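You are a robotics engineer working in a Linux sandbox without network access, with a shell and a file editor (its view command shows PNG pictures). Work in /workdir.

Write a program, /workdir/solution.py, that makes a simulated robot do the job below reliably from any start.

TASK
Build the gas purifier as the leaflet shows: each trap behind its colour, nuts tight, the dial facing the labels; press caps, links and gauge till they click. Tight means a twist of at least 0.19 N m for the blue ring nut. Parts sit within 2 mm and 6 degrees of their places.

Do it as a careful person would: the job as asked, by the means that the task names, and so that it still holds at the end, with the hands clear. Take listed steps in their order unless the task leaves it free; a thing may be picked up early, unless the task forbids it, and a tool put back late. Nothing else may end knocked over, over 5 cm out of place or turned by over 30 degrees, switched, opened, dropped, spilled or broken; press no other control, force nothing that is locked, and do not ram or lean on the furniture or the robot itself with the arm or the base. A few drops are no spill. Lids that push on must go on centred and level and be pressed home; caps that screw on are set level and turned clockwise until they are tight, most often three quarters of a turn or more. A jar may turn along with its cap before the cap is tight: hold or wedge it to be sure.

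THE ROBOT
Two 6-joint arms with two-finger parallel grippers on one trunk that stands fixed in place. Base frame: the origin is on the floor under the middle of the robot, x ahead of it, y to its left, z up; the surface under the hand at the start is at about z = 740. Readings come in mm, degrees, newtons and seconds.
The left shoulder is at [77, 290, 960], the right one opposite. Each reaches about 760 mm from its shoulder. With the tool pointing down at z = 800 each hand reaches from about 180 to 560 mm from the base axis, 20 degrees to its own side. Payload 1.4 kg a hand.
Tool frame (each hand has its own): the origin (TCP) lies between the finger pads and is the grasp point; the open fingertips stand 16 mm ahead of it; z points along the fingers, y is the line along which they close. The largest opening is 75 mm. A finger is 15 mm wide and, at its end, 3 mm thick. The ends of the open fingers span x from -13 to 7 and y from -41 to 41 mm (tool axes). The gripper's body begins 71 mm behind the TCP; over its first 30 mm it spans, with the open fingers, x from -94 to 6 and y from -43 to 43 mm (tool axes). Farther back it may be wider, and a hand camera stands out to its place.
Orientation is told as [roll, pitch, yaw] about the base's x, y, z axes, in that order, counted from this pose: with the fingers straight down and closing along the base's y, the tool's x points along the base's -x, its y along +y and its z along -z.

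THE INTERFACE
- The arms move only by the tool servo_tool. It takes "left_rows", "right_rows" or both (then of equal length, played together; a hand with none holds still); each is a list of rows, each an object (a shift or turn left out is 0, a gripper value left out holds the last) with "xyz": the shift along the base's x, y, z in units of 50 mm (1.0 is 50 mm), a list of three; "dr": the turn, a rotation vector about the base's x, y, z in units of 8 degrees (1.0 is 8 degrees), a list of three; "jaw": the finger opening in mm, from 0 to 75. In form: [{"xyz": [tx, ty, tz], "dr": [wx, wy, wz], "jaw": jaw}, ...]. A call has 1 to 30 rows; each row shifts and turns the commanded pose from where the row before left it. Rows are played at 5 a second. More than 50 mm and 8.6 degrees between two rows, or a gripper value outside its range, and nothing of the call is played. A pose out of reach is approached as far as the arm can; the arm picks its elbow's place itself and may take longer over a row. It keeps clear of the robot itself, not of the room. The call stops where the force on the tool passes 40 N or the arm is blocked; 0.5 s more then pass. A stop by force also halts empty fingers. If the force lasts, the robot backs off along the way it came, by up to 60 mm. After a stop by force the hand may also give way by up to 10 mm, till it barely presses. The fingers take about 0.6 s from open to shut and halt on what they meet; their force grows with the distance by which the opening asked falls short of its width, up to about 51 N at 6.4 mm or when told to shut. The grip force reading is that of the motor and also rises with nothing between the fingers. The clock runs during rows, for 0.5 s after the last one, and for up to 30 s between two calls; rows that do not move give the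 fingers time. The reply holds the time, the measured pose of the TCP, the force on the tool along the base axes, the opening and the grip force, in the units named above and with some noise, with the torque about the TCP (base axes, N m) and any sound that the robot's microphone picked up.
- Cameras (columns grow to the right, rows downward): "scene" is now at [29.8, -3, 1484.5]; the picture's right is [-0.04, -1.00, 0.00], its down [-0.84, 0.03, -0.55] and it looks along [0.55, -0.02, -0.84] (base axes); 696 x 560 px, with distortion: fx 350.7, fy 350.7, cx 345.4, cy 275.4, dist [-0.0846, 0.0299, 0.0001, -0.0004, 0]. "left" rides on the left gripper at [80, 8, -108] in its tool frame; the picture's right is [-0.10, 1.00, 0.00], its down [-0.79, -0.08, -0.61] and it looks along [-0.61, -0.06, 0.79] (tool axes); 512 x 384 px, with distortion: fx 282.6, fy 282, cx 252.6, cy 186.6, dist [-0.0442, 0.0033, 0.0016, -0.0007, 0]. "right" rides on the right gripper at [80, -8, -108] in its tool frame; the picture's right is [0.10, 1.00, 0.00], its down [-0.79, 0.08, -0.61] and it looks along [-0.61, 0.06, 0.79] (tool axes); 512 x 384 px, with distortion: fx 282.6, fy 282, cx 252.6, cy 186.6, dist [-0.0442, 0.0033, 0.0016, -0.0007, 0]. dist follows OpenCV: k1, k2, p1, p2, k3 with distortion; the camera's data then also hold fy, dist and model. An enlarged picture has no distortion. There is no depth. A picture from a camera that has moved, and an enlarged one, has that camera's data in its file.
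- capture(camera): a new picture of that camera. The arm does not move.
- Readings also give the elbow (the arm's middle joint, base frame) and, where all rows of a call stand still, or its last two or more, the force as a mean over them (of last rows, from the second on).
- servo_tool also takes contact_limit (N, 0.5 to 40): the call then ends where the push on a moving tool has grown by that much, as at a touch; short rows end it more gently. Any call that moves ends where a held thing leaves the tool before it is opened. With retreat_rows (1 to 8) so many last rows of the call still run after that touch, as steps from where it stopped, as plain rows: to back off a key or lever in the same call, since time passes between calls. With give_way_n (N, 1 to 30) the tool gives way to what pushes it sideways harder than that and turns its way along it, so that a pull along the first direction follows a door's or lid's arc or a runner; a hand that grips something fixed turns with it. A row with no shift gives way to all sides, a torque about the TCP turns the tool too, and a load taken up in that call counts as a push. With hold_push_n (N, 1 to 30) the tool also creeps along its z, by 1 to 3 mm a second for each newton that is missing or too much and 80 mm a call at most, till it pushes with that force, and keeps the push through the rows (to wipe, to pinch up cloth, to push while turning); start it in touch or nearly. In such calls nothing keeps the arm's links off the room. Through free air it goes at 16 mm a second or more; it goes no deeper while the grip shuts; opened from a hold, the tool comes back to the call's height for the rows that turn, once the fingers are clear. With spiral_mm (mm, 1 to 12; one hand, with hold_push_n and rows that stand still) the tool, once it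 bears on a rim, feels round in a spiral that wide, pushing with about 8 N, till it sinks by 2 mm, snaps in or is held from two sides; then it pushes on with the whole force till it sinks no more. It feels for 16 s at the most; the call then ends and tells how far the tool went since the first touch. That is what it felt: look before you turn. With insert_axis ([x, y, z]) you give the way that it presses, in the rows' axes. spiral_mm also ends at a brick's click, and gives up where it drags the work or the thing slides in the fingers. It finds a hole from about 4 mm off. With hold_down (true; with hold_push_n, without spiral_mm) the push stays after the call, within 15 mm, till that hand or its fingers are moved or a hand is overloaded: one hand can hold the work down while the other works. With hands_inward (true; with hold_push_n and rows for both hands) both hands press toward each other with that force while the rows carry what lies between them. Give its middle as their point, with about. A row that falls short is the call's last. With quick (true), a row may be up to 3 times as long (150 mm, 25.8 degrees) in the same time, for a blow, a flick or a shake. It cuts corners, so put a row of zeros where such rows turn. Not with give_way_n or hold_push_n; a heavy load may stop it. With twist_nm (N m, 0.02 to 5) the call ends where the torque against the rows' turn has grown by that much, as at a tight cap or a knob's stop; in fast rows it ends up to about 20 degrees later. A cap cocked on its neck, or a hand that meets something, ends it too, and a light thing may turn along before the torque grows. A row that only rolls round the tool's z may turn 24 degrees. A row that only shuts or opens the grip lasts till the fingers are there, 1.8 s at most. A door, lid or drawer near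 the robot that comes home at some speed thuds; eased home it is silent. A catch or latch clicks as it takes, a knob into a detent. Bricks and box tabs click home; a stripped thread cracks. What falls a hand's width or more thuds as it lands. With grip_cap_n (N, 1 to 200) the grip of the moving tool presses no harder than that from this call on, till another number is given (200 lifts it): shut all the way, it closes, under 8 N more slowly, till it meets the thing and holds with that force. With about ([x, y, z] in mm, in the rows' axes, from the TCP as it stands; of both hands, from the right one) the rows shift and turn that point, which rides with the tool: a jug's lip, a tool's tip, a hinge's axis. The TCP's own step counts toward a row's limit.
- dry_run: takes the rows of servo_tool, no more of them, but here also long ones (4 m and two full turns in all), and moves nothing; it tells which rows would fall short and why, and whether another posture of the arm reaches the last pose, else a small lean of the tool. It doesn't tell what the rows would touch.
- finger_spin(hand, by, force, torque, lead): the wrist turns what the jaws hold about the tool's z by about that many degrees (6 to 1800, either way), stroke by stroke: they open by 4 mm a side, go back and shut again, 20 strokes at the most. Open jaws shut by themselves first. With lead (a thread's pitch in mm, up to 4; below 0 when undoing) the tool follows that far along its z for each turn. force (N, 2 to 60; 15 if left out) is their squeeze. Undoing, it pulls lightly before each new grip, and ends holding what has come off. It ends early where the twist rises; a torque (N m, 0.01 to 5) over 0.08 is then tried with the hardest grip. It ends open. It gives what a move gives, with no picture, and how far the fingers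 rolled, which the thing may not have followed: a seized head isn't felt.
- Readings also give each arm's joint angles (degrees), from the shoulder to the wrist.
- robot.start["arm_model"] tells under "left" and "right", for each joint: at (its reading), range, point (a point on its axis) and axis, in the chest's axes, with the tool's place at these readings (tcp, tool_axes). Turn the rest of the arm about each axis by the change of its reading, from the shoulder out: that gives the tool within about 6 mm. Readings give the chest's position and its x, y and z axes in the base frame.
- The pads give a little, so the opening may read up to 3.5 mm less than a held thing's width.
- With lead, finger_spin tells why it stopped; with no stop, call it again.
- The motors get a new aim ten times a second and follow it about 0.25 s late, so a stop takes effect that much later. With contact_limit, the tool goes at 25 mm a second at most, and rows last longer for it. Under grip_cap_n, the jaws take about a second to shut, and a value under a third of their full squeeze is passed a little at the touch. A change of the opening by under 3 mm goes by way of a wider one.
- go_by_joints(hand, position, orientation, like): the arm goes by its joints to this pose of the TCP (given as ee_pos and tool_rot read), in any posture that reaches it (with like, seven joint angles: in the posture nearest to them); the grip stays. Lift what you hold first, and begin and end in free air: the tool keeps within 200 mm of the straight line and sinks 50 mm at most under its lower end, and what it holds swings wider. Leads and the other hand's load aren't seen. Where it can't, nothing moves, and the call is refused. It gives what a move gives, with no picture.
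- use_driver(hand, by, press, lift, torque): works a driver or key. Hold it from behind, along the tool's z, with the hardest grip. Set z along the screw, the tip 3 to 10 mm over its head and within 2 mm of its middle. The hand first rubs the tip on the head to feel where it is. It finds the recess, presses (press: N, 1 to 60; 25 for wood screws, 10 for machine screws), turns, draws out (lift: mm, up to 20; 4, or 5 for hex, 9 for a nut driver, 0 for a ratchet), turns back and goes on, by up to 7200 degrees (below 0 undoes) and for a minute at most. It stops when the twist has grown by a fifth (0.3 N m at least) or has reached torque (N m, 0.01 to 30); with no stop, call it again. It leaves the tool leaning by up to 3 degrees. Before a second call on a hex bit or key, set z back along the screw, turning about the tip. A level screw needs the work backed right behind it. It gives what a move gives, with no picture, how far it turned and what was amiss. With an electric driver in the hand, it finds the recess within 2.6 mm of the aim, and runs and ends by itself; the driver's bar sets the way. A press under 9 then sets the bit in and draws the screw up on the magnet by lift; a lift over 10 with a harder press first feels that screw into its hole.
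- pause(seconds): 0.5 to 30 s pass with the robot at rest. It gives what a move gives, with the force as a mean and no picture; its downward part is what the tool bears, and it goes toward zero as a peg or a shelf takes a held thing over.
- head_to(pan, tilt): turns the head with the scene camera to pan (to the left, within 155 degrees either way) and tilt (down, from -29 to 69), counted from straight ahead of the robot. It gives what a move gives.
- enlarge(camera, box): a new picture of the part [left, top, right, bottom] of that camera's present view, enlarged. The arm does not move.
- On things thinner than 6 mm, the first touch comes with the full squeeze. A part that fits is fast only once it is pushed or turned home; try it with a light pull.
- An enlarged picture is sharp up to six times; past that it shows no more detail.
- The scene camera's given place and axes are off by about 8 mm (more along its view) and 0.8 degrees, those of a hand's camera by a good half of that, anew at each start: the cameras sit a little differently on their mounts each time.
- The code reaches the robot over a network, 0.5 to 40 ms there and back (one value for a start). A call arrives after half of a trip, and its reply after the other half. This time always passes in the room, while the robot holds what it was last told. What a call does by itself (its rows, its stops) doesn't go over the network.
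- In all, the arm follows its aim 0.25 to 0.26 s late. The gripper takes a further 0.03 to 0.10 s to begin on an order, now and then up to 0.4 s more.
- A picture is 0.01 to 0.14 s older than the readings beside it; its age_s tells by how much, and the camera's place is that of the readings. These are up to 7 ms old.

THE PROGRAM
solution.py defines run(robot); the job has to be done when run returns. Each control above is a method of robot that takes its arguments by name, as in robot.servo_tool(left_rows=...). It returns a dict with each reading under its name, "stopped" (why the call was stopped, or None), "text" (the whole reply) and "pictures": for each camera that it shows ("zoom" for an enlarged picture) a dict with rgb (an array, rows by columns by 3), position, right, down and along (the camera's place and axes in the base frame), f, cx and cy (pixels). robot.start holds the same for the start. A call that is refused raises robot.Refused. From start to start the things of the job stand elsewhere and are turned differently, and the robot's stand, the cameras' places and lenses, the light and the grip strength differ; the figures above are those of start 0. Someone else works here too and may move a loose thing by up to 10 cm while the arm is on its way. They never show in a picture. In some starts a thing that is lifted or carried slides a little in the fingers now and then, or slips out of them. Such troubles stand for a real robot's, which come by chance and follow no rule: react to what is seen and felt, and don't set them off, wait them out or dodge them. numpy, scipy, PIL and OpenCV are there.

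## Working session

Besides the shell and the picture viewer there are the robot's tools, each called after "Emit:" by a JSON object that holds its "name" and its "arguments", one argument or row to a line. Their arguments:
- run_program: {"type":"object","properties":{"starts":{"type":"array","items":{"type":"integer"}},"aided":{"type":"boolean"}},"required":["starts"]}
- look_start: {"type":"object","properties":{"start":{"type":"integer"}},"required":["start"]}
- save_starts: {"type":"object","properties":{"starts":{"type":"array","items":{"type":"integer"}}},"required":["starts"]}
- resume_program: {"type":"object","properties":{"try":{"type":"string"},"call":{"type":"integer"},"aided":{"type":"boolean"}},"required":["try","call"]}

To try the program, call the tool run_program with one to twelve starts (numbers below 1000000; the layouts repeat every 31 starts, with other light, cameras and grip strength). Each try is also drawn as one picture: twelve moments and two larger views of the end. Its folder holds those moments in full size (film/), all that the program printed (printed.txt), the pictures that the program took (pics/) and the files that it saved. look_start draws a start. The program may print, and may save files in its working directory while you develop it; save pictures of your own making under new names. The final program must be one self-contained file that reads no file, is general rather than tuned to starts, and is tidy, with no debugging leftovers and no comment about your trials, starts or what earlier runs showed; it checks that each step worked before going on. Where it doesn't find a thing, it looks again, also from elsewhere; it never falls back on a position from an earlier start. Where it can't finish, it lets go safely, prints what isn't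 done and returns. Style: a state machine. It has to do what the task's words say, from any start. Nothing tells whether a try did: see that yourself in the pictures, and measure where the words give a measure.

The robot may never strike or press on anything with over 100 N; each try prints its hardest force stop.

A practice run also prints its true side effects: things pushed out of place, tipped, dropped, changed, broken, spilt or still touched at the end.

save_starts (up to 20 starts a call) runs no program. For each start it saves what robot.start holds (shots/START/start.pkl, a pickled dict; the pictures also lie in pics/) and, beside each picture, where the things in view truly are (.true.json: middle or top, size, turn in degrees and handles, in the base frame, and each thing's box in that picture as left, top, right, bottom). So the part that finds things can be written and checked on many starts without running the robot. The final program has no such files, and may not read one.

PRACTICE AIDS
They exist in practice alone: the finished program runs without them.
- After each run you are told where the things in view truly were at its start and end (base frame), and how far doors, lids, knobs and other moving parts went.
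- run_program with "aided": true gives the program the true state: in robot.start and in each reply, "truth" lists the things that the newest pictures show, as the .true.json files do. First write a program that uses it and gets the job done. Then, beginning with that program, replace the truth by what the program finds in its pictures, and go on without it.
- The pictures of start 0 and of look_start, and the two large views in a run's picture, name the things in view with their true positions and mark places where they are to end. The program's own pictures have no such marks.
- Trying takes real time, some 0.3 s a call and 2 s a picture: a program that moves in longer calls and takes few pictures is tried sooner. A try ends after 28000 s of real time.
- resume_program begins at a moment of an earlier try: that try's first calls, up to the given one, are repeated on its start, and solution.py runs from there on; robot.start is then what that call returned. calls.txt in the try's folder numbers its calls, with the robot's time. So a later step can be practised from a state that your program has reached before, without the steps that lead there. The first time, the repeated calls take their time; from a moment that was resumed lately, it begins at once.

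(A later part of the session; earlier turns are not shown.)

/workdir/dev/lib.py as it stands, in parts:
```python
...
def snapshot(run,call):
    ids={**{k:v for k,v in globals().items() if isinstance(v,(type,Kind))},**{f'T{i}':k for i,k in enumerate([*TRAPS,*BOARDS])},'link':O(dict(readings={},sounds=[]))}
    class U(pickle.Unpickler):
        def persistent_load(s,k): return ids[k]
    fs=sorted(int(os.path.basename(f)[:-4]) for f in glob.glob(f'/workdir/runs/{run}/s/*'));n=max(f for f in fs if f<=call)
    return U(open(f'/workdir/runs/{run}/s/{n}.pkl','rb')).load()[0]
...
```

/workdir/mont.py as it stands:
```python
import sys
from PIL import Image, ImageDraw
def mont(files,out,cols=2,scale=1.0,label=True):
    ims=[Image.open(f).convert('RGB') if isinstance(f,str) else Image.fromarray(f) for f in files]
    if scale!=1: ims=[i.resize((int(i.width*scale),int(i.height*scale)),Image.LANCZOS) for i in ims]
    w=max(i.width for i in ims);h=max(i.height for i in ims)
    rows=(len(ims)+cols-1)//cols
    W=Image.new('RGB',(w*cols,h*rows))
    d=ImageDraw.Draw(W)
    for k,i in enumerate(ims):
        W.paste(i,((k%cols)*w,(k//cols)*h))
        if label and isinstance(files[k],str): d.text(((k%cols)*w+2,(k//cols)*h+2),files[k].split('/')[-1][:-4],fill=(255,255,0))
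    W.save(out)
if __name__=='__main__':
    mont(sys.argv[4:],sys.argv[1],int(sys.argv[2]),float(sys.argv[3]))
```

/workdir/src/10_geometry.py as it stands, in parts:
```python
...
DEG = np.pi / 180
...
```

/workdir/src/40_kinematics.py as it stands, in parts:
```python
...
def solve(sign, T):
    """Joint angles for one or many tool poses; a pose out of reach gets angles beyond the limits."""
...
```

View /tmp/a.jpg

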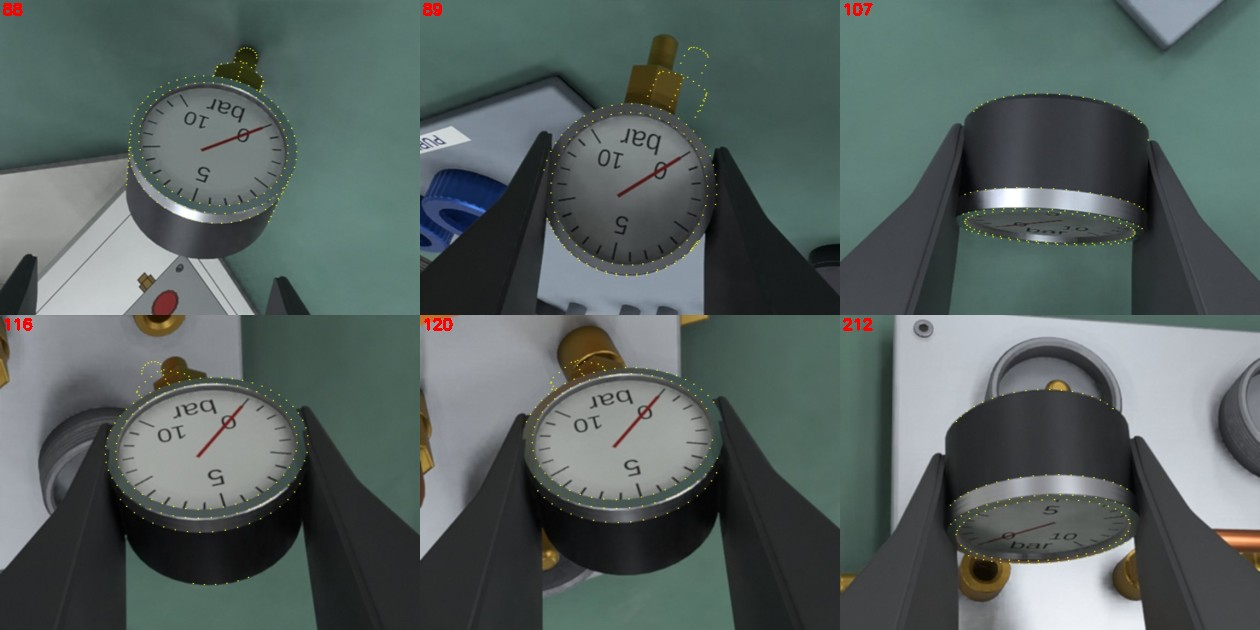

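```bash
cd /workdir; cat src/20_shape.py | sed -n 1,112p; sed -n '/^def belief/,$p' src/30_view.py
```

```text
# ---------------------------------------------------------------- shapes

class Shape:
    """The visible edges and the solids of a rigid thing, in its own frame."""

    def __init__(self, clear=False):
        self.clear = clear
        self.points, self.tangents = np.zeros((0, 3)), np.zeros((0, 3))
        self.spine = np.zeros((0, 7))
        self.tubes = np.zeros((0, 9))
        self.hulls, self.paints = [], {}

    def edge(self, points, tangents):
        self.points = np.vstack([self.points, points])
        self.tangents = np.vstack([self.tangents, np.broadcast_to(tangents, np.shape(points))])

    def ring(self, radius, z, at=np.eye(4)):
        count = int(14.01 + 2 * radius)
        a = np.arange(count) * 2 * np.pi / count
        radial = np.c_[np.cos(a), np.sin(a), 0 * a]
        self.edge(carry(at, radius * radial + z * EZ), np.cross(EZ, radial) @ at[:3, :3].T)

    def line(self, a, b, step=3.0):
        a, b = np.asarray(a, float), np.asarray(b, float)
        count = max(2, int(norm(b - a) / step + 0.47))
        self.edge(a + np.outer((np.arange(count) + 0.5) / count, b - a), unit(b - a))

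    def loop(self, corners, step=3.0):
        for a, b in zip(corners, np.roll(corners, -1, axis=0)):
            self.line(a, b, step)

    def flank(self, a, b, radius, step=2.5):
        """The two outlines of a cylinder, which depend on where it is seen from."""
        a, b = np.asarray(a, float), np.asarray(b, float)
        count = max(1, int(norm(b - a) / step + 0.47))
        rows = [[*(a + (i + 0.5) / count * (b - a)), *unit(b - a), radius] for i in range(count)]
        self.spine = np.vstack([self.spine, rows])

    def tube(self, a, b, radius, bore=0.0):
        a, b = np.asarray(a, float), np.asarray(b, float)
        self.tubes = np.vstack([self.tubes, [*a, *unit(b - a), norm(b - a), radius, bore]])

    def hull(self, corners):
        self.hulls.append(np.unique(ConvexHull(corners).equations.round(5), axis=0))

    def turned(self, rings, flanks, tubes, at=np.eye(4)):
        """A turned piece: rings (r, z), flanks (r, z0, z1) and solids (r, bore, z0, z1)."""
        for radius, z in rings:
            self.ring(radius, z, at)
        for radius, z0, z1 in flanks:
            self.flank(carry(at, z0 * EZ), carry(at, z1 * EZ), radius)
        for radius, bore, z0, z1 in tubes:
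            self.tube(carry(at, z0 * EZ), carry(at, z1 * EZ), radius, bore)
        return self

    def paint(self, colour, rings, at=np.eye(4)):
        """Notes the colour of the surface along rings (r, z)."""
        a = np.arange(12) * np.pi / 6
        rings = [carry(at, np.c_[r * np.cos(a), r * np.sin(a), z + 0 * a]) for r, z in rings]
        self.paints[colour] = np.vstack([self.paints.get(colour, np.zeros((0, 3))), *rings])
        return self

    def outline(self, eye):
        """Points and tangents of all edges as seen from eye, hidden ones included."""
        centre, axis, radius = self.spine[:, :3], self.spine[:, 3:6], self.spine[:, 6:]
        out = eye - centre
        out -= axis * np.sum(out * axis, 1, keepdims=True)
        near = np.minimum(radius / np.maximum(norm(out, axis=1, keepdims=True), 1e-6), 1)
        out = unit(out)
        middle, aside = centre + radius * near * out, radius * np.sqrt(1 - near ** 2) * np.cross(axis, out)
        return (np.vstack([self.points, middle + aside, middle - aside]),
                np.vstack([self.tangents, axis, axis]))

    def hides(self, points, eye, grown=-0.15):
        """Which points have one of the solids between them and eye."""
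        hidden = np.zeros(len(points), bool)
        if self.clear:
            return hidden
        rays = eye - points
        if len(self.tubes):
            foot, axis = self.tubes[:, :3], self.tubes[:, 3:6]
            length, radius, bore = self.tubes[:, 6:].T
            z0, dz = points @ axis.T - np.sum(foot * axis, 1), rays @ axis.T + 1e-9
            a = np.sum(rays ** 2, 1)[:, None] - dz ** 2 + 1e-6
            b = np.sum(points * rays, 1)[:, None] - rays @ foot.T - z0 * dz
            c = np.sum(points ** 2, 1)[:, None] - 2 * points @ foot.T + np.sum(foot ** 2, 1) - z0 ** 2
            ends = (-grown - z0) / dz, (length + grown - z0) / dz
            first, last = np.maximum(np.minimum(*ends), 0), np.minimum(np.maximum(*ends), 1)

            def run_inside(r):
                half = np.sqrt(np.maximum(b * b - a * (c - r * r), 0))
                return np.maximum(np.minimum((half - b) / a, last) - np.maximum((-half - b) / a, first), 0)

            hollow = np.where(bore > 0, np.maximum(bore - grown, 0), 0)
            hidden |= (run_inside(radius + grown) - run_inside(hollow) > 1e-5).any(1)
        for planes in self.hulls:
            rate = rays @ planes[:, :3].T + 1e-9
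            cross = (grown - points @ planes[:, :3].T - planes[:, 3]) / rate
            hidden |= (np.where(rate < 0, cross, 0).max(1, initial=0)
                       < np.where(rate > 0, cross, 1).min(1, initial=1))
        return hidden


def rectangle(x, y, half_x, half_y, z):
    return np.array([[x + i * half_x, y + j * half_y, z] for i, j in ((-1, -1), (1, -1), (1, 1), (-1, 1))])


def block(low, high):
    return np.array([[x, y, z] for x in (low[0], high[0]) for y in (low[1], high[1]) for z in (low[2], high[2])],
                    float)

def belief(mm, degrees, axes=np.eye(3)):
    """Information matrix of a pose that is known to so many mm and degrees along the given axes."""
    spread = np.r_[np.broadcast_to(mm, 3), np.broadcast_to(degrees, 3) * DEG]
    frame = np.kron(np.eye(2), axes)
    return frame @ np.diag(spread ** -2.0) @ frame.T


class Fit:
    """A rigid motion that lays model edges on picture edges, with the share of edges that it meets."""

    def __init__(self, motion, score, count, information):
        self.motion, self.score, self.count, self.information = motion, score, count, information


def align(sightings, pivot, prior, start=np.eye(4), widths=(6, 3, 1.5, 0.8)):
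    """Moves edges (view, points, tangents) rigidly onto the pictures' edges, from coarse to fine."""
    motion, information, met = start, prior, np.zeros(0)
    sightings = [s for s in sightings if len(s[1])]
    if not sightings:
        return Fit(motion, 0.0, 0, prior)
    for width in widths:
        found = []
        for view, points, tangents in sightings:
            pixels, normals = view.normals(carry(motion, points), tangents @ motion[:3, :3].T)
            found.append((pixels, normals, *view.edges_near(pixels, normals, int(2.5 * width + 1.5))))
        for _ in range(4):
            centre = carry(motion, pivot)
            information = prior.copy()
            pull = -prior @ screw_of(motion, pivot)
            met = []
            for (view, points, _), (pixels, normals, offset, strength) in zip(sightings, found):
                moved = carry(motion, points)
                miss = offset - np.sum((view.project(moved) - pixels) * normals, 1)[:, None]
                likely = strength * np.exp(-0.5 * (miss / width) ** 2)
                total = likely.sum(1)
                error = np.sum(likely * miss, 1) / (total + 1e-9)
                weight = total / (total + 0.25) / (1.5 * width) ** 2
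                J = pixel_rates(view, moved, normals, centre)
                information += (J * weight[:, None]).T @ J
                pull += J.T @ (weight * error)
                met.append((strength * np.exp(-0.5 * (miss / max(width, 1.2)) ** 2)).max(1))
            motion = screw(np.linalg.solve(information, pull), centre) @ motion
    met = np.concatenate(met)
    return Fit(motion, float(met.mean()), len(met), information)


def pixel_rates(view, points, directions, pivot):
    """How fast points move along picture directions under a small shift and turn about the pivot."""
    local = carry(inverse(view.pose), points)
    flat = local[:, :2] / local[:, 2:]
    slope = (np.c_[directions, -np.sum(directions * flat, 1)] * view.f / local[:, 2:]) @ view.pose[:3, :3].T
    return np.c_[slope, np.cross(points - pivot, slope)]


def seek(sightings, pivot, prior, count=3):
    """Like align, but tries every likely place that the prior allows in the first picture."""
    sightings = [s for s in sightings if len(s[1]) > 5]
    if not sightings:
        return Fit(np.eye(4), 0.0, 0, prior)
    view, points, tangents = sightings[0]
    spread = np.linalg.inv(prior)
    middle = pixel_rates(view, np.tile(points.mean(0), (2, 1)), np.eye(2), pivot)
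    wander = middle @ spread @ middle.T
    gain = spread @ middle.T @ np.linalg.inv(wander + np.eye(2))
    reach = min(2.8 * np.sqrt(np.linalg.eigvalsh(wander)[-1]), 170)
    root = np.linalg.cholesky(spread - gain @ middle @ spread + 1e-12 * np.eye(6))
    rates = pixel_rates(view, points, view.normals(points, tangents)[1], pivot)
    _, sizes, ways = np.linalg.svd(rates @ root / np.sqrt(len(points)), full_matrices=False)
    fits = []
    for k in (0,) if sizes[0] < 3 else (0, -1.3, 1.3) if sizes[0] < 8 else (0, -0.9, 0.9, -1.8, 1.8):
        step = k * root @ ways[0]
        start = screw(step, pivot)
        shifts = np.zeros((1, 2)) if reach < 7 else view.best_shifts(
            *view.normals(carry(start, points), tangents @ start[:3, :3].T), reach, count)
        fits += [align(sightings, pivot, prior, screw(step + gain @ s, pivot), (4, 2, 1.2)) for s in shifts]

    def merit(fit):
        step = screw_of(fit.motion, pivot)
        return fit.score - 0.003 * step @ prior @ step

    return align(sightings, pivot, prior, max(fits, key=merit).motion, (1.2, 0.8))
```

```bash
cd /workdir; export W=120; ./R 038_start80 50 250 3; echo; ./R 038_start77 140 260 3
```

```text
 #16 approach 0.86/85 [0.1 -0.8 -0.6][-0.2 -0.2 -0]
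RAKE c64
 plate 0.79 -cap(0.00) +cap[678 -446 747]/0(0.75) #18
MOVE link left cost0.4 g89 [439 -52 761] p16>15 table [400 240 740] 
 #20 approach 0.69/180 [2.1 0.3 -2.7][-0.9 0.3 0.7]
 gap 6.10
 #21 see_load 0.67/103 [0.8 0.1 -2.8][0.5 -1 -0.3]
 miss [0.8 -1.9 15.6][0.2 -0 -0.5] #22 0.67/106 F [1 0.2 -0.6] 
SET_DOWN c92
 miss [-1 1.6 5.2][0.1 0.6 0.2] #23 0.63/107 F [-0.9 -0.1 0.6] 
 miss [-2.8 -1.3 0.1][-0.1 0.9 0] #24 0.63/107 F [-0.5 1.2 0.1] 
 miss [0.5 -0.5 1.8][0 0.4 -0] #25 0.64/107 F [1 -0.1 0.9] 
MOVE gauge right cost0.5 g193 [452 -167 770] p7>15 table [560 -260 748] 
 reconsider [452.1 -167.3 770]/22(0.48) [447.1 -165.4 770.9]/0(0.51) #29
MOVE gauge right cost0.4 g11 [447 -165 771] p16>16 table [560 -260 748] 
 #33 approach 0.70/142 [0.5 -0.1 -0.6][0.1 0 -1.8]
 gap 20.20
 #34 see_load 0.68/119 [-1 -0.3 0.4][0 -0.5 -0.4]
 miss [-1.9 0.3 23.1][0.2 -0.3 -0.7] #35 0.69/118 F [-0.1 0 -0.4] 
SET_DOWN c143
 miss [-3.5 0.9 4.6][0 0.6 0.1] #36 0.68/118 F [-1 0 -0.2] 
 miss [0.6 -0.4 1.4][-0.2 0.3 -0.2] #37 0.66/117 F [0.1 0.9 0.2] 
MOVE socket right cost2.4 g9 [608 -13 757] p38>38 table [522 16 740] 
 gap 43.10
SLIDE c169
 ! STOP stopped in row 4 (right hand): the arm was blocked; the commanded pose is now the measured one
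SETBACK SLIDE stopped in row 4 (right hand): the arm was blocked; the commanded pose is n
 plate 0.79 [-45.9 16.8 0][0 0 -0.4] #83
MOVE socket left cost1.8 g8 [562 4 757] p31>31 table [506 2 740] 
 gap 42.70
SLIDE c194
 plate 0.79 [-19.4 1.7 -0][0 0 1.7] #86
MOVE sleeve right cost16.1 g24 [740 -42 785] p70>70 table [660 -120 740] 
 reconsider [740 -42.3 784.9]/0(0.54) [740.1 -42.4 784.7]/1(0.54) #88
 #89 approach 0.55/173 [-0 0 0.2][0.1 0.1 0]
 gap 34.70
 #90 see_load 0.31/319 [-0 0.4 8.6][0.3 -1 -0.2]
 #91 see_load 0.34/335 [1.2 1.3 10.8][-5.4 6 -0.1]
 miss [-5.5 -6.1 37.9][-4.6 4.8 -0] #92 0.29/328 F [0.7 0.7 0.2] true[-1.1 1.6 -17.5]0
SET_DOWN c227
 ! force right [-10.3, -2.7, 12.2]
 miss [-3.5 3.7 20.2][0.3 3.1 -0.5] #93 0.45/328 F [-10.3 -2.7 12.2] true[-0.7 1.6 -16]7
SETBACK SET_DOWN the sleeve does not get to its place
MOVE sleeve right cost11.8 g24 [659 -117 805] p71>70 table [660 -40 740] 
 #96 see_load 0.21/335 [1.2 4.1 -5][3.1 0.4 1.7]
 #97 see_load 0.24/335 [-0.8 -7.6 13.4][9.9 -0.5 -2.1]
 miss [-2.8 -0.4 19.8][-0.6 1.1 -0.8] #98 0.22/335 F [-0.7 0 2.5] true[0.9 1 -10.7]8
SET_DOWN c247
 miss [1.4 3.4 17.3][0.2 -0.3 -0.2] #99 0.18/335 F [-2.1 0.6 2.2] true[1 1.9 -10.2]9
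SETBACK SET_DOWN the sleeve does not get to its place

 plate 0.71 MISSING gauge #40
MOVE sleeve left cost8.1 g18 [242 222 759] p30>62 seat [491 -89 778] 
 reconsider [242.3 222.1 759.2]/92(0.29) [234.6 222.9 759.3]/90(0.37) #42
 plate 0.71 MISSING gauge #44
MOVE sleeve left cost7.7 g18 [235 223 759] p28>62 seat [491 -89 778] 
 #46 approach 0.40/402 [0.2 0.4 0.1][-0 -0.3 0.8]
 gap 37.20
 #47 see_load 0.26/320 [2.2 -2.6 -1.7][-0.9 0.2 -0.4]
 #48 see_load 0.27/331 [1 -1.4 0.7][1.2 0.8 -1]
 #50 absorb 0.00/0 [0 0 0][0 0 0]
SETBACK CARRY the plate is not where it was
 plate 0.71 +gauge[338 215 779]/0(0.21) #52
MOVE sleeve left cost7.5 g18 [491 -90 924] p28>62 table [660 420 740] 
 #53 see_load 0.33/355 [0.3 -0.1 -0.2][-0.2 -2.8 -0.8]
 #54 see_load 0.36/344 [-1.6 -0.1 -0.2][0.4 -4.2 -0.2]
 #56 absorb 0.00/0 [0 0 0][0 0 0]
 miss [2.2 2.7 21.1][0.6 -6.3 -1.9] #55 0.35/331 F [0.2 0 1.3] true[-6.1 -1.7 -5.7]177
SET_DOWN c199
 #58 absorb 0.00/0 [0 0 0][0 0 0]
 miss [-1.6 -1.1 7][-0.2 0.3 -2.2] #57 0.39/337 F [0.8 0.1 1] true[-6.4 -0.4 -5.9]176
 #60 absorb 0.00/0 [0 0 0][0 0 0]
 miss [4 2 6.8][0.3 0.2 -2] #59 0.37/337 F [-0.7 0.9 2.3] true[-7 -0.2 -5.7]177
 #62 absorb 0.00/0 [0 0 0][0 0 0]
 miss [4.8 1.8 5.5][0.1 -1 -2] #61 0.37/342 F [0.7 0.7 1.9] true[-8.9 -1.1 -4.4]178
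 #64 absorb 0.00/0 [0 0 0][0 0 0]
 #66 absorb 0.00/0 [0 0 0][0 0 0]
 #68 absorb 0.00/0 [0 0 0][0 0 0]
 #70 absorb 0.00/0 [0 0 0][0 0 0]
 #72 absorb 0.00/0 [0 0 0][0 0 0]
SETBACK SET_DOWN the sleeve does not get down to the table
 plate 0.71 -gauge(0.04) +gauge[300 300 778]/21(0.53) #74
MOVE sleeve left cost7.5 g18 [665 421 790] p28>62 table [660 340 740] 
 #75 see_load 0.28/337 [-0.9 -0.5 0.2][-0.3 2 -0.6]
 #76 see_load 0.32/363 [0.8 0.6 0.7][-1 1.9 1.6]
 #78 absorb 0.00/0 [0 0 0][0 0 0]
 miss [-5.1 -0.1 19.2][-1.6 3.2 -1.5] #77 0.29/334 F [0.7 -0.1 0.7] true[-9.7 -3.5 -4]177
SET_DOWN c240
 #80 absorb 0.00/0 [0 0 0][0 0 0]
 miss [-2.8 -0.8 4.5][-0.1 0.2 -1.8] #79 0.25/331 F [-0.9 -0.2 0.8] true[-8.6 -0.7 -4.4]179
 #82 absorb 0.00/0 [0 0 0][0 0 0]
 miss [2.7 0.6 4.8][0 0.5 -1.4] #81 0.27/331 F [-0.1 -0.4 1.5] true[-9.3 0 -4.7]179
 #84 absorb 0.00/0 [0 0 0][0 0 0]
 miss [0.7 0.4 5.5][0.7 0.5 -0.2] #83 0.27/332 F [-0.7 0.5 1.4] true[-8.4 -0.2 -5.4]179
 #86 absorb 0.00/0 [0 0 0][0 0 0]
 #88 absorb 0.00/0 [0 0 0][0 0 0]
 #90 absorb 0.00/0 [0 0 0][0 0 0]
```

```bash
cd /workdir; ./V 038_start77 3 400 42 46 47; cp /tmp/a.jpg /tmp/b.jpg; ./V 038_start80 3 400 89 90 93; python3 -c "
import cv2,numpy as np
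cv2.imwrite('/tmp/a.jpg',np.vstack([cv2.imread('/tmp/b.jpg'),cv2.imread('/tmp/a.jpg')]))"
```

```text
(no output)
```

View /tmp/a.jpg

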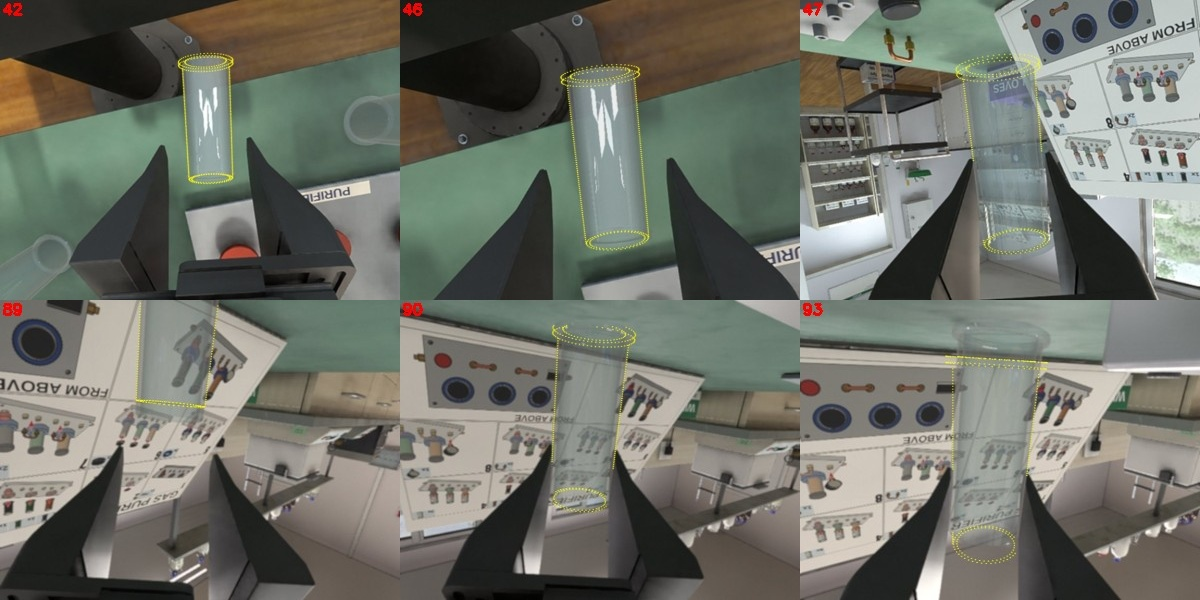

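```bash
cd /workdir; export W=125; ./R 038_start88 0 40 3; echo; ./R 038_start89 55 330 2 | grep -v ' approach 0.[5-9]'; echo; ./R 038_start77 430 700 1 | grep -v ' approach 0.[5-9]'
```

```text
SURVEY c0
 plate 0.78 +cap[372 -87 747]/0(0.76) +seal[453 433 757]/0(0.74) +seal[453 281 757]/0(0.73) +seal[453 357 757]/0(0.72) +cap[4
CALIBRATE c22
SETBACK CALIBRATE the left arm is held back
CALIBRATE c37
 [-0.2 0.1 1.1 -0.4 0.3 1] [0 0 0 0 0 0]

MOVE sleeve left cost11.1 g25 [375 232 759] p21>74 table [420 40 740] 
 reconsider [374.7 232.4 759.2]/92(0.29) [376.4 232.6 759.3]/92(0.35) #16
MOVE sleeve right cost7.5 g16 [376 233 759] p43>48 seat [609 -105 778] 
 #20 approach 0.47/402 [-0.8 0.1 2.2][-0.2 4.2 -0.3]
SETBACK GRASP the straight way is out of reach
MOVE sleeve right cost6.5 g15 [372 231 763] p44>44 seat [609 -105 778] 
 reconsider [372.4 231.3 762.6]/87(0.31) [374.5 232 759.3]/92(0.29) #24
MOVE sleeve left cost11.2 g25 [374 232 759] p18>74 table [420 40 740] 
 #28 approach 0.41/402 [2.3 0.5 2.3][0.2 -1.3 -0.6]
SETBACK GRASP the fingers missed the sleeve
MOVE sleeve left cost11.4 g25 [374 232 760] p17>74 table [420 40 740] 
 reconsider [373.6 231.8 760.1]/91(0.31) [376.5 232.1 759.3]/92(0.36) #32
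MOVE sleeve right cost7.8 g17 [376 232 759] p39>54 seat [609 -105 778] 
 #36 approach 0.43/402 [0.1 -0.1 -0.8][3.7 0.3 0.1]
 gap 34.80
 #37 see_load 0.44/323 [1.2 0.4 0.6][0.2 0.3 0.4]
 #38 see_load 0.42/321 [0.5 0.2 0.1][-0.2 0.3 -3.3]
 miss [-4.2 3.7 102.1][-0.1 1.5 -2.8] #39 0.45/319 F [0.3 1 -0.7] true[-2.8 -1.6 2]2
INSERT c163
 miss [-1.7 -1 87.7][0 0 -3.7] #40 0.43/322 F [-0.9 0.1 -0.3] true[-1.3 -0.9 1.4]1
 miss [-1.9 -1.3 75.8][-0.1 0.6 -3.4] #41 0.43/321 F [-0.7 0.5 0.4] true[-1.6 -0.7 1.3]1
 #43 check 0.39/402 [-0.9 -0.4 -2.6][-2.7 4 0]
MOVE link right cost2.3 g88 [430 -347 764] p6>18 seat [552 -65 762] 
 reconsider [430.1 -346.7 764.1]/13(0.44) [430.5 -347.1 763.1]/13(0.41) #47
 gap 5.30
 #49 see_load 0.65/100 [-0.3 1 1.3][1.5 0.2 0]
 miss [-3.1 -2.9 22.9][1 1.7 0] #50 0.67/95 F [2.5 0.9 0.1] 
INSERT c203
 miss [-2.1 3.4 12.5][-0.2 0.5 0.4] #51 0.64/95 F [-0.5 0.8 -0.2] 
 ! heard: snap
 #53 check 0.60/156 [-0.2 -0.1 1.3][0.7 0.2 -0.3]
MOVE link right cost4.1 g87 [605 -439 764] p37>25 seat [550 19 762] 
 reconsider [605.2 -439.1 764]/13(0.51) [604.9 -438.9 763.2]/14(0.49) #57
 gap 5.80
 #59 see_load 0.65/119 [0.7 -4 -1.8][3.2 -0.5 -0]
 miss [-2.7 -0.7 29.3][3.2 -0.2 0.7] #60 0.65/127 F [-1.8 -1.5 -1] 
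INSERT c240
 miss [-5.6 -0.3 10.6][-0.6 1.4 0] #61 0.59/126 F [0.1 0.1 0.5] 
 ! heard: snap
 ! heard: pop
 #63 check 0.71/148 [-0.3 0 0.3][-0 -0.1 0.4]
MOVE gauge right cost7.0 g16 [700 -176 771] p49>48 table [400 140 740] 
 reconsider [700.4 -176.2 771]/1(0.52) [700.4 -176.1 771]/0(0.54) #67
 gap 20.20
 ! STOP stopped in row 8 (right hand): the held thing left the tool; the commanded pose is now the measured one
SETBACK CARRY stopped in row 8 (right hand): the held thing left the tool; the commanded 
 plate 0.60 MISSING gauge #70
INSPECT c284
 plate 0.60 MISSING gauge #73
SEARCH c297
 plate 0.60 -gauge(0.02) MISSING gauge #80
SEARCH c321
SETBACK SEARCH the left arm is held back
 plate 0.60 MISSING gauge #83

MOVE gauge left cost3.8 g145 [299 304 778] p7>28 table [320 140 740] 
 reconsider [299.4 304.2 778]/21(0.31) [309.4 301.4 773.8]/21(0.28) #142
MOVE gauge left cost3.6 g146 [309 301 774] p6>15 table [500 240 748] 
 #146 approach 0.40/169 [-4.8 -0.7 0.4][0.1 -3.7 -0.1]
SETBACK GRASP the fingers missed the gauge
 plate 0.58 -gauge(0.08) MISSING gauge #148
INSPECT c475
 plate 0.58 MISSING gauge #151
SEARCH c488
 plate 0.58 -gauge(0.09) MISSING gauge #163
SEARCH c528
 plate 0.58 -gauge(0.05) MISSING gauge #166
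SEARCH c540
 plate 0.58 -gauge(0.02) MISSING gauge #179
SEARCH c583
 plate 0.58 -gauge(-0.35) MISSING gauge #194
END cpu 261.50 MB 225
```

```bash
cd /workdir; ./V 038_start89 1 1100 70; cp /tmp/a.jpg /tmp/b.jpg; ./V 038_start77 1 1100 151; python3 -c "
import cv2,numpy as np
cv2.imwrite('/tmp/a.jpg',np.vstack([cv2.imread('/tmp/b.jpg'),cv2.imread('/tmp/a.jpg')]))"; sed -n '243,248p' runs/038_start89/calls.txt | cut -c1-200
```

```text
243 286.9 s enlarge
244 290.2 s servo_tool
245 291.3 s servo_tool
246 292.5 s servo_tool
247 293.6 s servo_tool
248 294.7 s servo_tool
```

View /tmp/a.jpg

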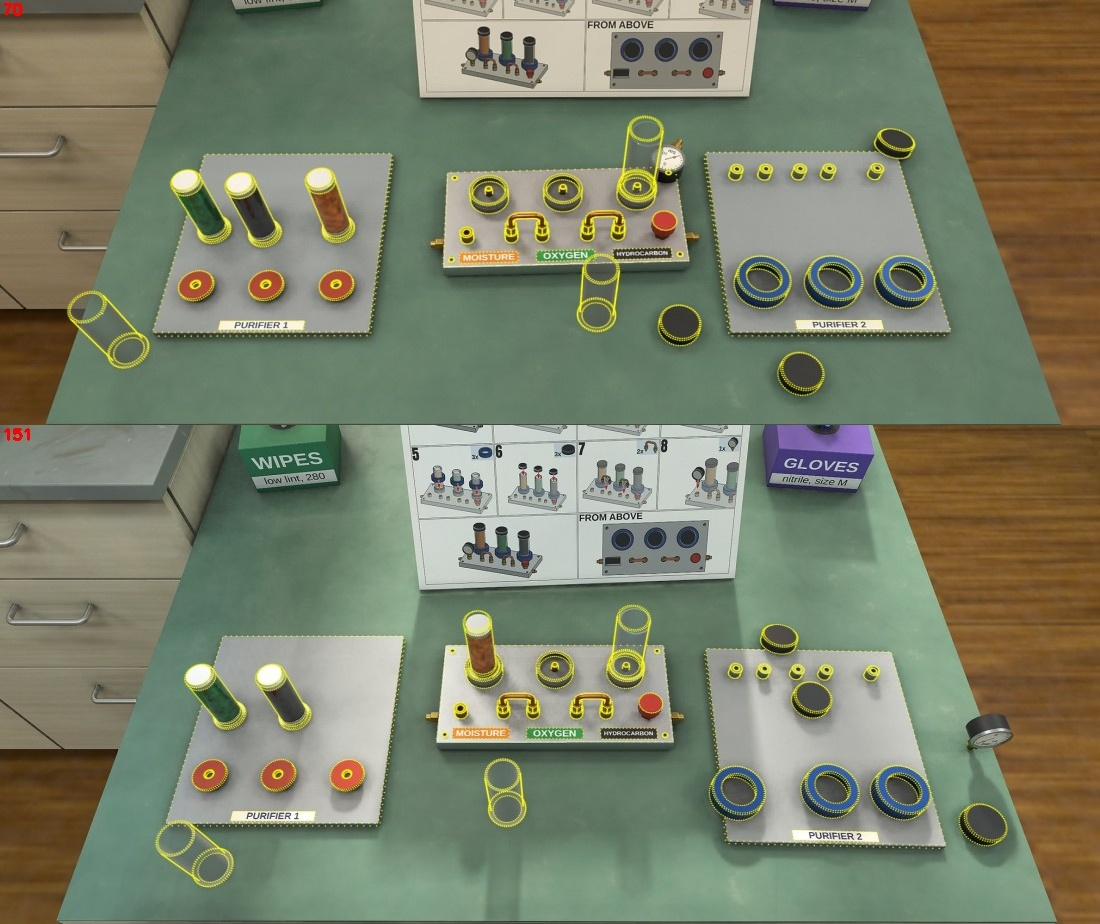

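```bash
cd /workdir; grep -B6 -A4 'heard: pop' runs/038_start89/log.txt | cut -c1-150; grep -l "pop" runs/0*/log.txt runs/0*/printed.txt; grep -h "heard" runs/03*/log.txt | sort | uniq -c; sed -n 22,32p runs/038_start88/calls.txt; cat dev/q.py; grep -A3 '^CALIBRATE c22' runs/038_start88/log.txt | cut -c1-150;  awk '/^SEARCH c321/,/^RECOVER/' runs/038_start89/log.txt | cut -c1-120
```

```text
   #59 see_load 0.65/119 [ 0.7 -4.  -1.8][ 3.2 -0.5 -0. ]
   miss [-2.7 -0.7 29.3][ 3.2 -0.2  0.7] #60 0.65/127 fix0.74/726 F [-1.8 -1.5 -1. ] 
INSERT c240 t284
   miss [-5.6 -0.3 10.6][-0.6  1.4  0. ] #61 0.59/126 fix0.74/704 F [0.1 0.1 0.5] 
  ! heard: snap
RELEASE c244 t290
  ! heard: pop
CHECK c248 t295
   #62 absorb 0.73/743 [-1.2  2.5  0.4][0.  0.1 0.3]
   #63 check 0.71/148 [-0.3  0.   0.3][-0.  -0.1  0.4]
LOOK c251 t296
runs/038_start89/log.txt
      1   ! heard: pop
     37   ! heard: snap
      1   ! heard: thud
22 12.5 s enlarge
23 43.4 s servo_tool
24 43.5 s enlarge
25 47.4 s servo_tool
26 48.1 s servo_tool
27 48.9 s go_by_joints
28 50.0 s servo_tool
29 53.9 s servo_tool
30 53.9 s enlarge
31 53.9 s enlarge
32 54.0 s enlarge
import sys;sys.path.insert(0,'/workdir/dev')
from lib import *
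def qs(run,a,b_,side):
    b=snapshot(run,a);arm=[x for x in b.arms if x.side==side][0];last=0
    for c,f in zooms(run).items():
        if a<=c<b_:
            T=cam_of(f[:-4]+'.json')
            if T[2,3]>1400 or norm(T-last)<.2: continue
            last=T;T=T@inverse(arm.given_mount);print(c,(solve(arm.sign,T)/DEG).round(1),T[:3,3].round(1))
if __name__=='__main__': qs(sys.argv[1],int(sys.argv[2]),int(sys.argv[3]),sys.argv[4])
CALIBRATE c22 t8
   #3 absorb 0.81/199 [-0.3  0.4 -2.5][-0.2  0.   0.1]
SETBACK CALIBRATE the left arm is held back
RECOVER c26 t48
SEARCH c321 t392
   #81 absorb 0.75/260 [-1.8 -0.3  0.9][-0.1  0.4 -0.3]
SETBACK SEARCH the left arm is held back
RECOVER c326 t411
```

```bash
cd /workdir/dev; ls ../runs/038_start88/s ../runs/038_start88/film | tr '\n' ' '; python3 q.py 038_start88 20 60 left; python3 q.py 038_start89 297 345 left;  python3 - <<'E'
from lib import *
for run,c in(('038_start88',29),('038_start89',330)):
    b=snapshot(run,c);a=b.arms[0];print(solve(1,a.aim)/DEG,a.aim[:3,3])
E
sed -n 321,330p ../runs/038_start89/calls.txt
```

```text
../runs/038_start88/film: 00_0s.png 01_12s.png 02_43s.png 03_54s.png 04_66s.png 05_79s.png 06_86s.png 07_101s.png 08_113s.png 09_128s.png 10_135s.png 11_148s.png  ../runs/038_start88/s: 105.pkl 114.pkl 122.pkl 130.pkl 14.pkl 28.pkl 85.pkl 24 [ 61.7 -12.3  -0.3  80.1   0.   -0.7] [ 175.   512.1 1090.9]
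39 [ 61.6 -11.7  -0.6  80.1   0.2  -0.1] [ 175.1  514.2 1090.4]
42 [-29.3  63.1 -55.7  83.6   1.7 -13. ] [458.   71.1 867.8]
45 [  5.8  46.9 -37.6  76.8   1.6 -32.9] [503.4 325.4 916.8]
48 [10.8 12.7 26.  23.8 -8.1 14.9] [435.4 359.2 878.4]
51 [-24.8  38.9 -16.5  42.7  -6.8  13.7] [507.8  82.6 891.3]
54 [-30.8  70.9 -54.3  82.7   9.7 -44.7] [446.5  66.3 799.1]
57 [-82.2  63.6 -76.2  81.2   7.9 -29.6] [ 172.6 -511.8 1091.5]
300 [-21.8  71.8 -55.5  83.3  -7.3  30. ] [473.1 135.6 798.9]
303 [-24.3  70.4 -54.8  82.5   4.9 -31.5] [466.  107.1 806.4]
306 [-27.5  59.3 -56.7  76.4  -7.3  30.1] [506.8  68.1 899. ]
309 [-30.6  69.2 -54.9  82.8   4.9 -32. ] [444.5  62.  816.3]
312 [13.3 23.4  4.3 52.  -7.2 30.3] [425.  387.1 896.5]
324 [-21.8  71.4 -54.6  82.8  -7.2  29.8] [472.5 135.7 798.7]
340 [-35.8  49.2 -32.2  74.    0.6 -85.4] [412.1  -5.3 877.7]
[-28.2   59.74 -55.28  86.35   0.18  -1.1 ] [456.05  87.24 894.14]
[-24.39  60.37 -55.28  86.35   4.92 -31.03] [471.04 104.5  887.96]
321 392.7 s enlarge
322 402.5 s servo_tool
323 403.3 s servo_tool
324 403.3 s enlarge
325 409.9 s servo_tool
326 410.6 s servo_tool
327 411.4 s go_by_joints
328 413.5 s servo_tool
329 417.3 s servo_tool
330 417.3 s enlarge
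```

```bash
cd /workdir && ls && wc -l src/*
```

```text
L
R
S
V
__pycache__
dev
mk
mont.py
pics
runs
shots
solution.py
src
start0
sv
   100 src/10_geometry.py
   112 src/20_shape.py
   251 src/30_view.py
   128 src/40_kinematics.py
   318 src/45_arm.py
   235 src/50_things.py
    51 src/55_plan.py
   399 src/60_scene.py
   302 src/70_planner.py
   545 src/80_builder.py
  2441 total
```

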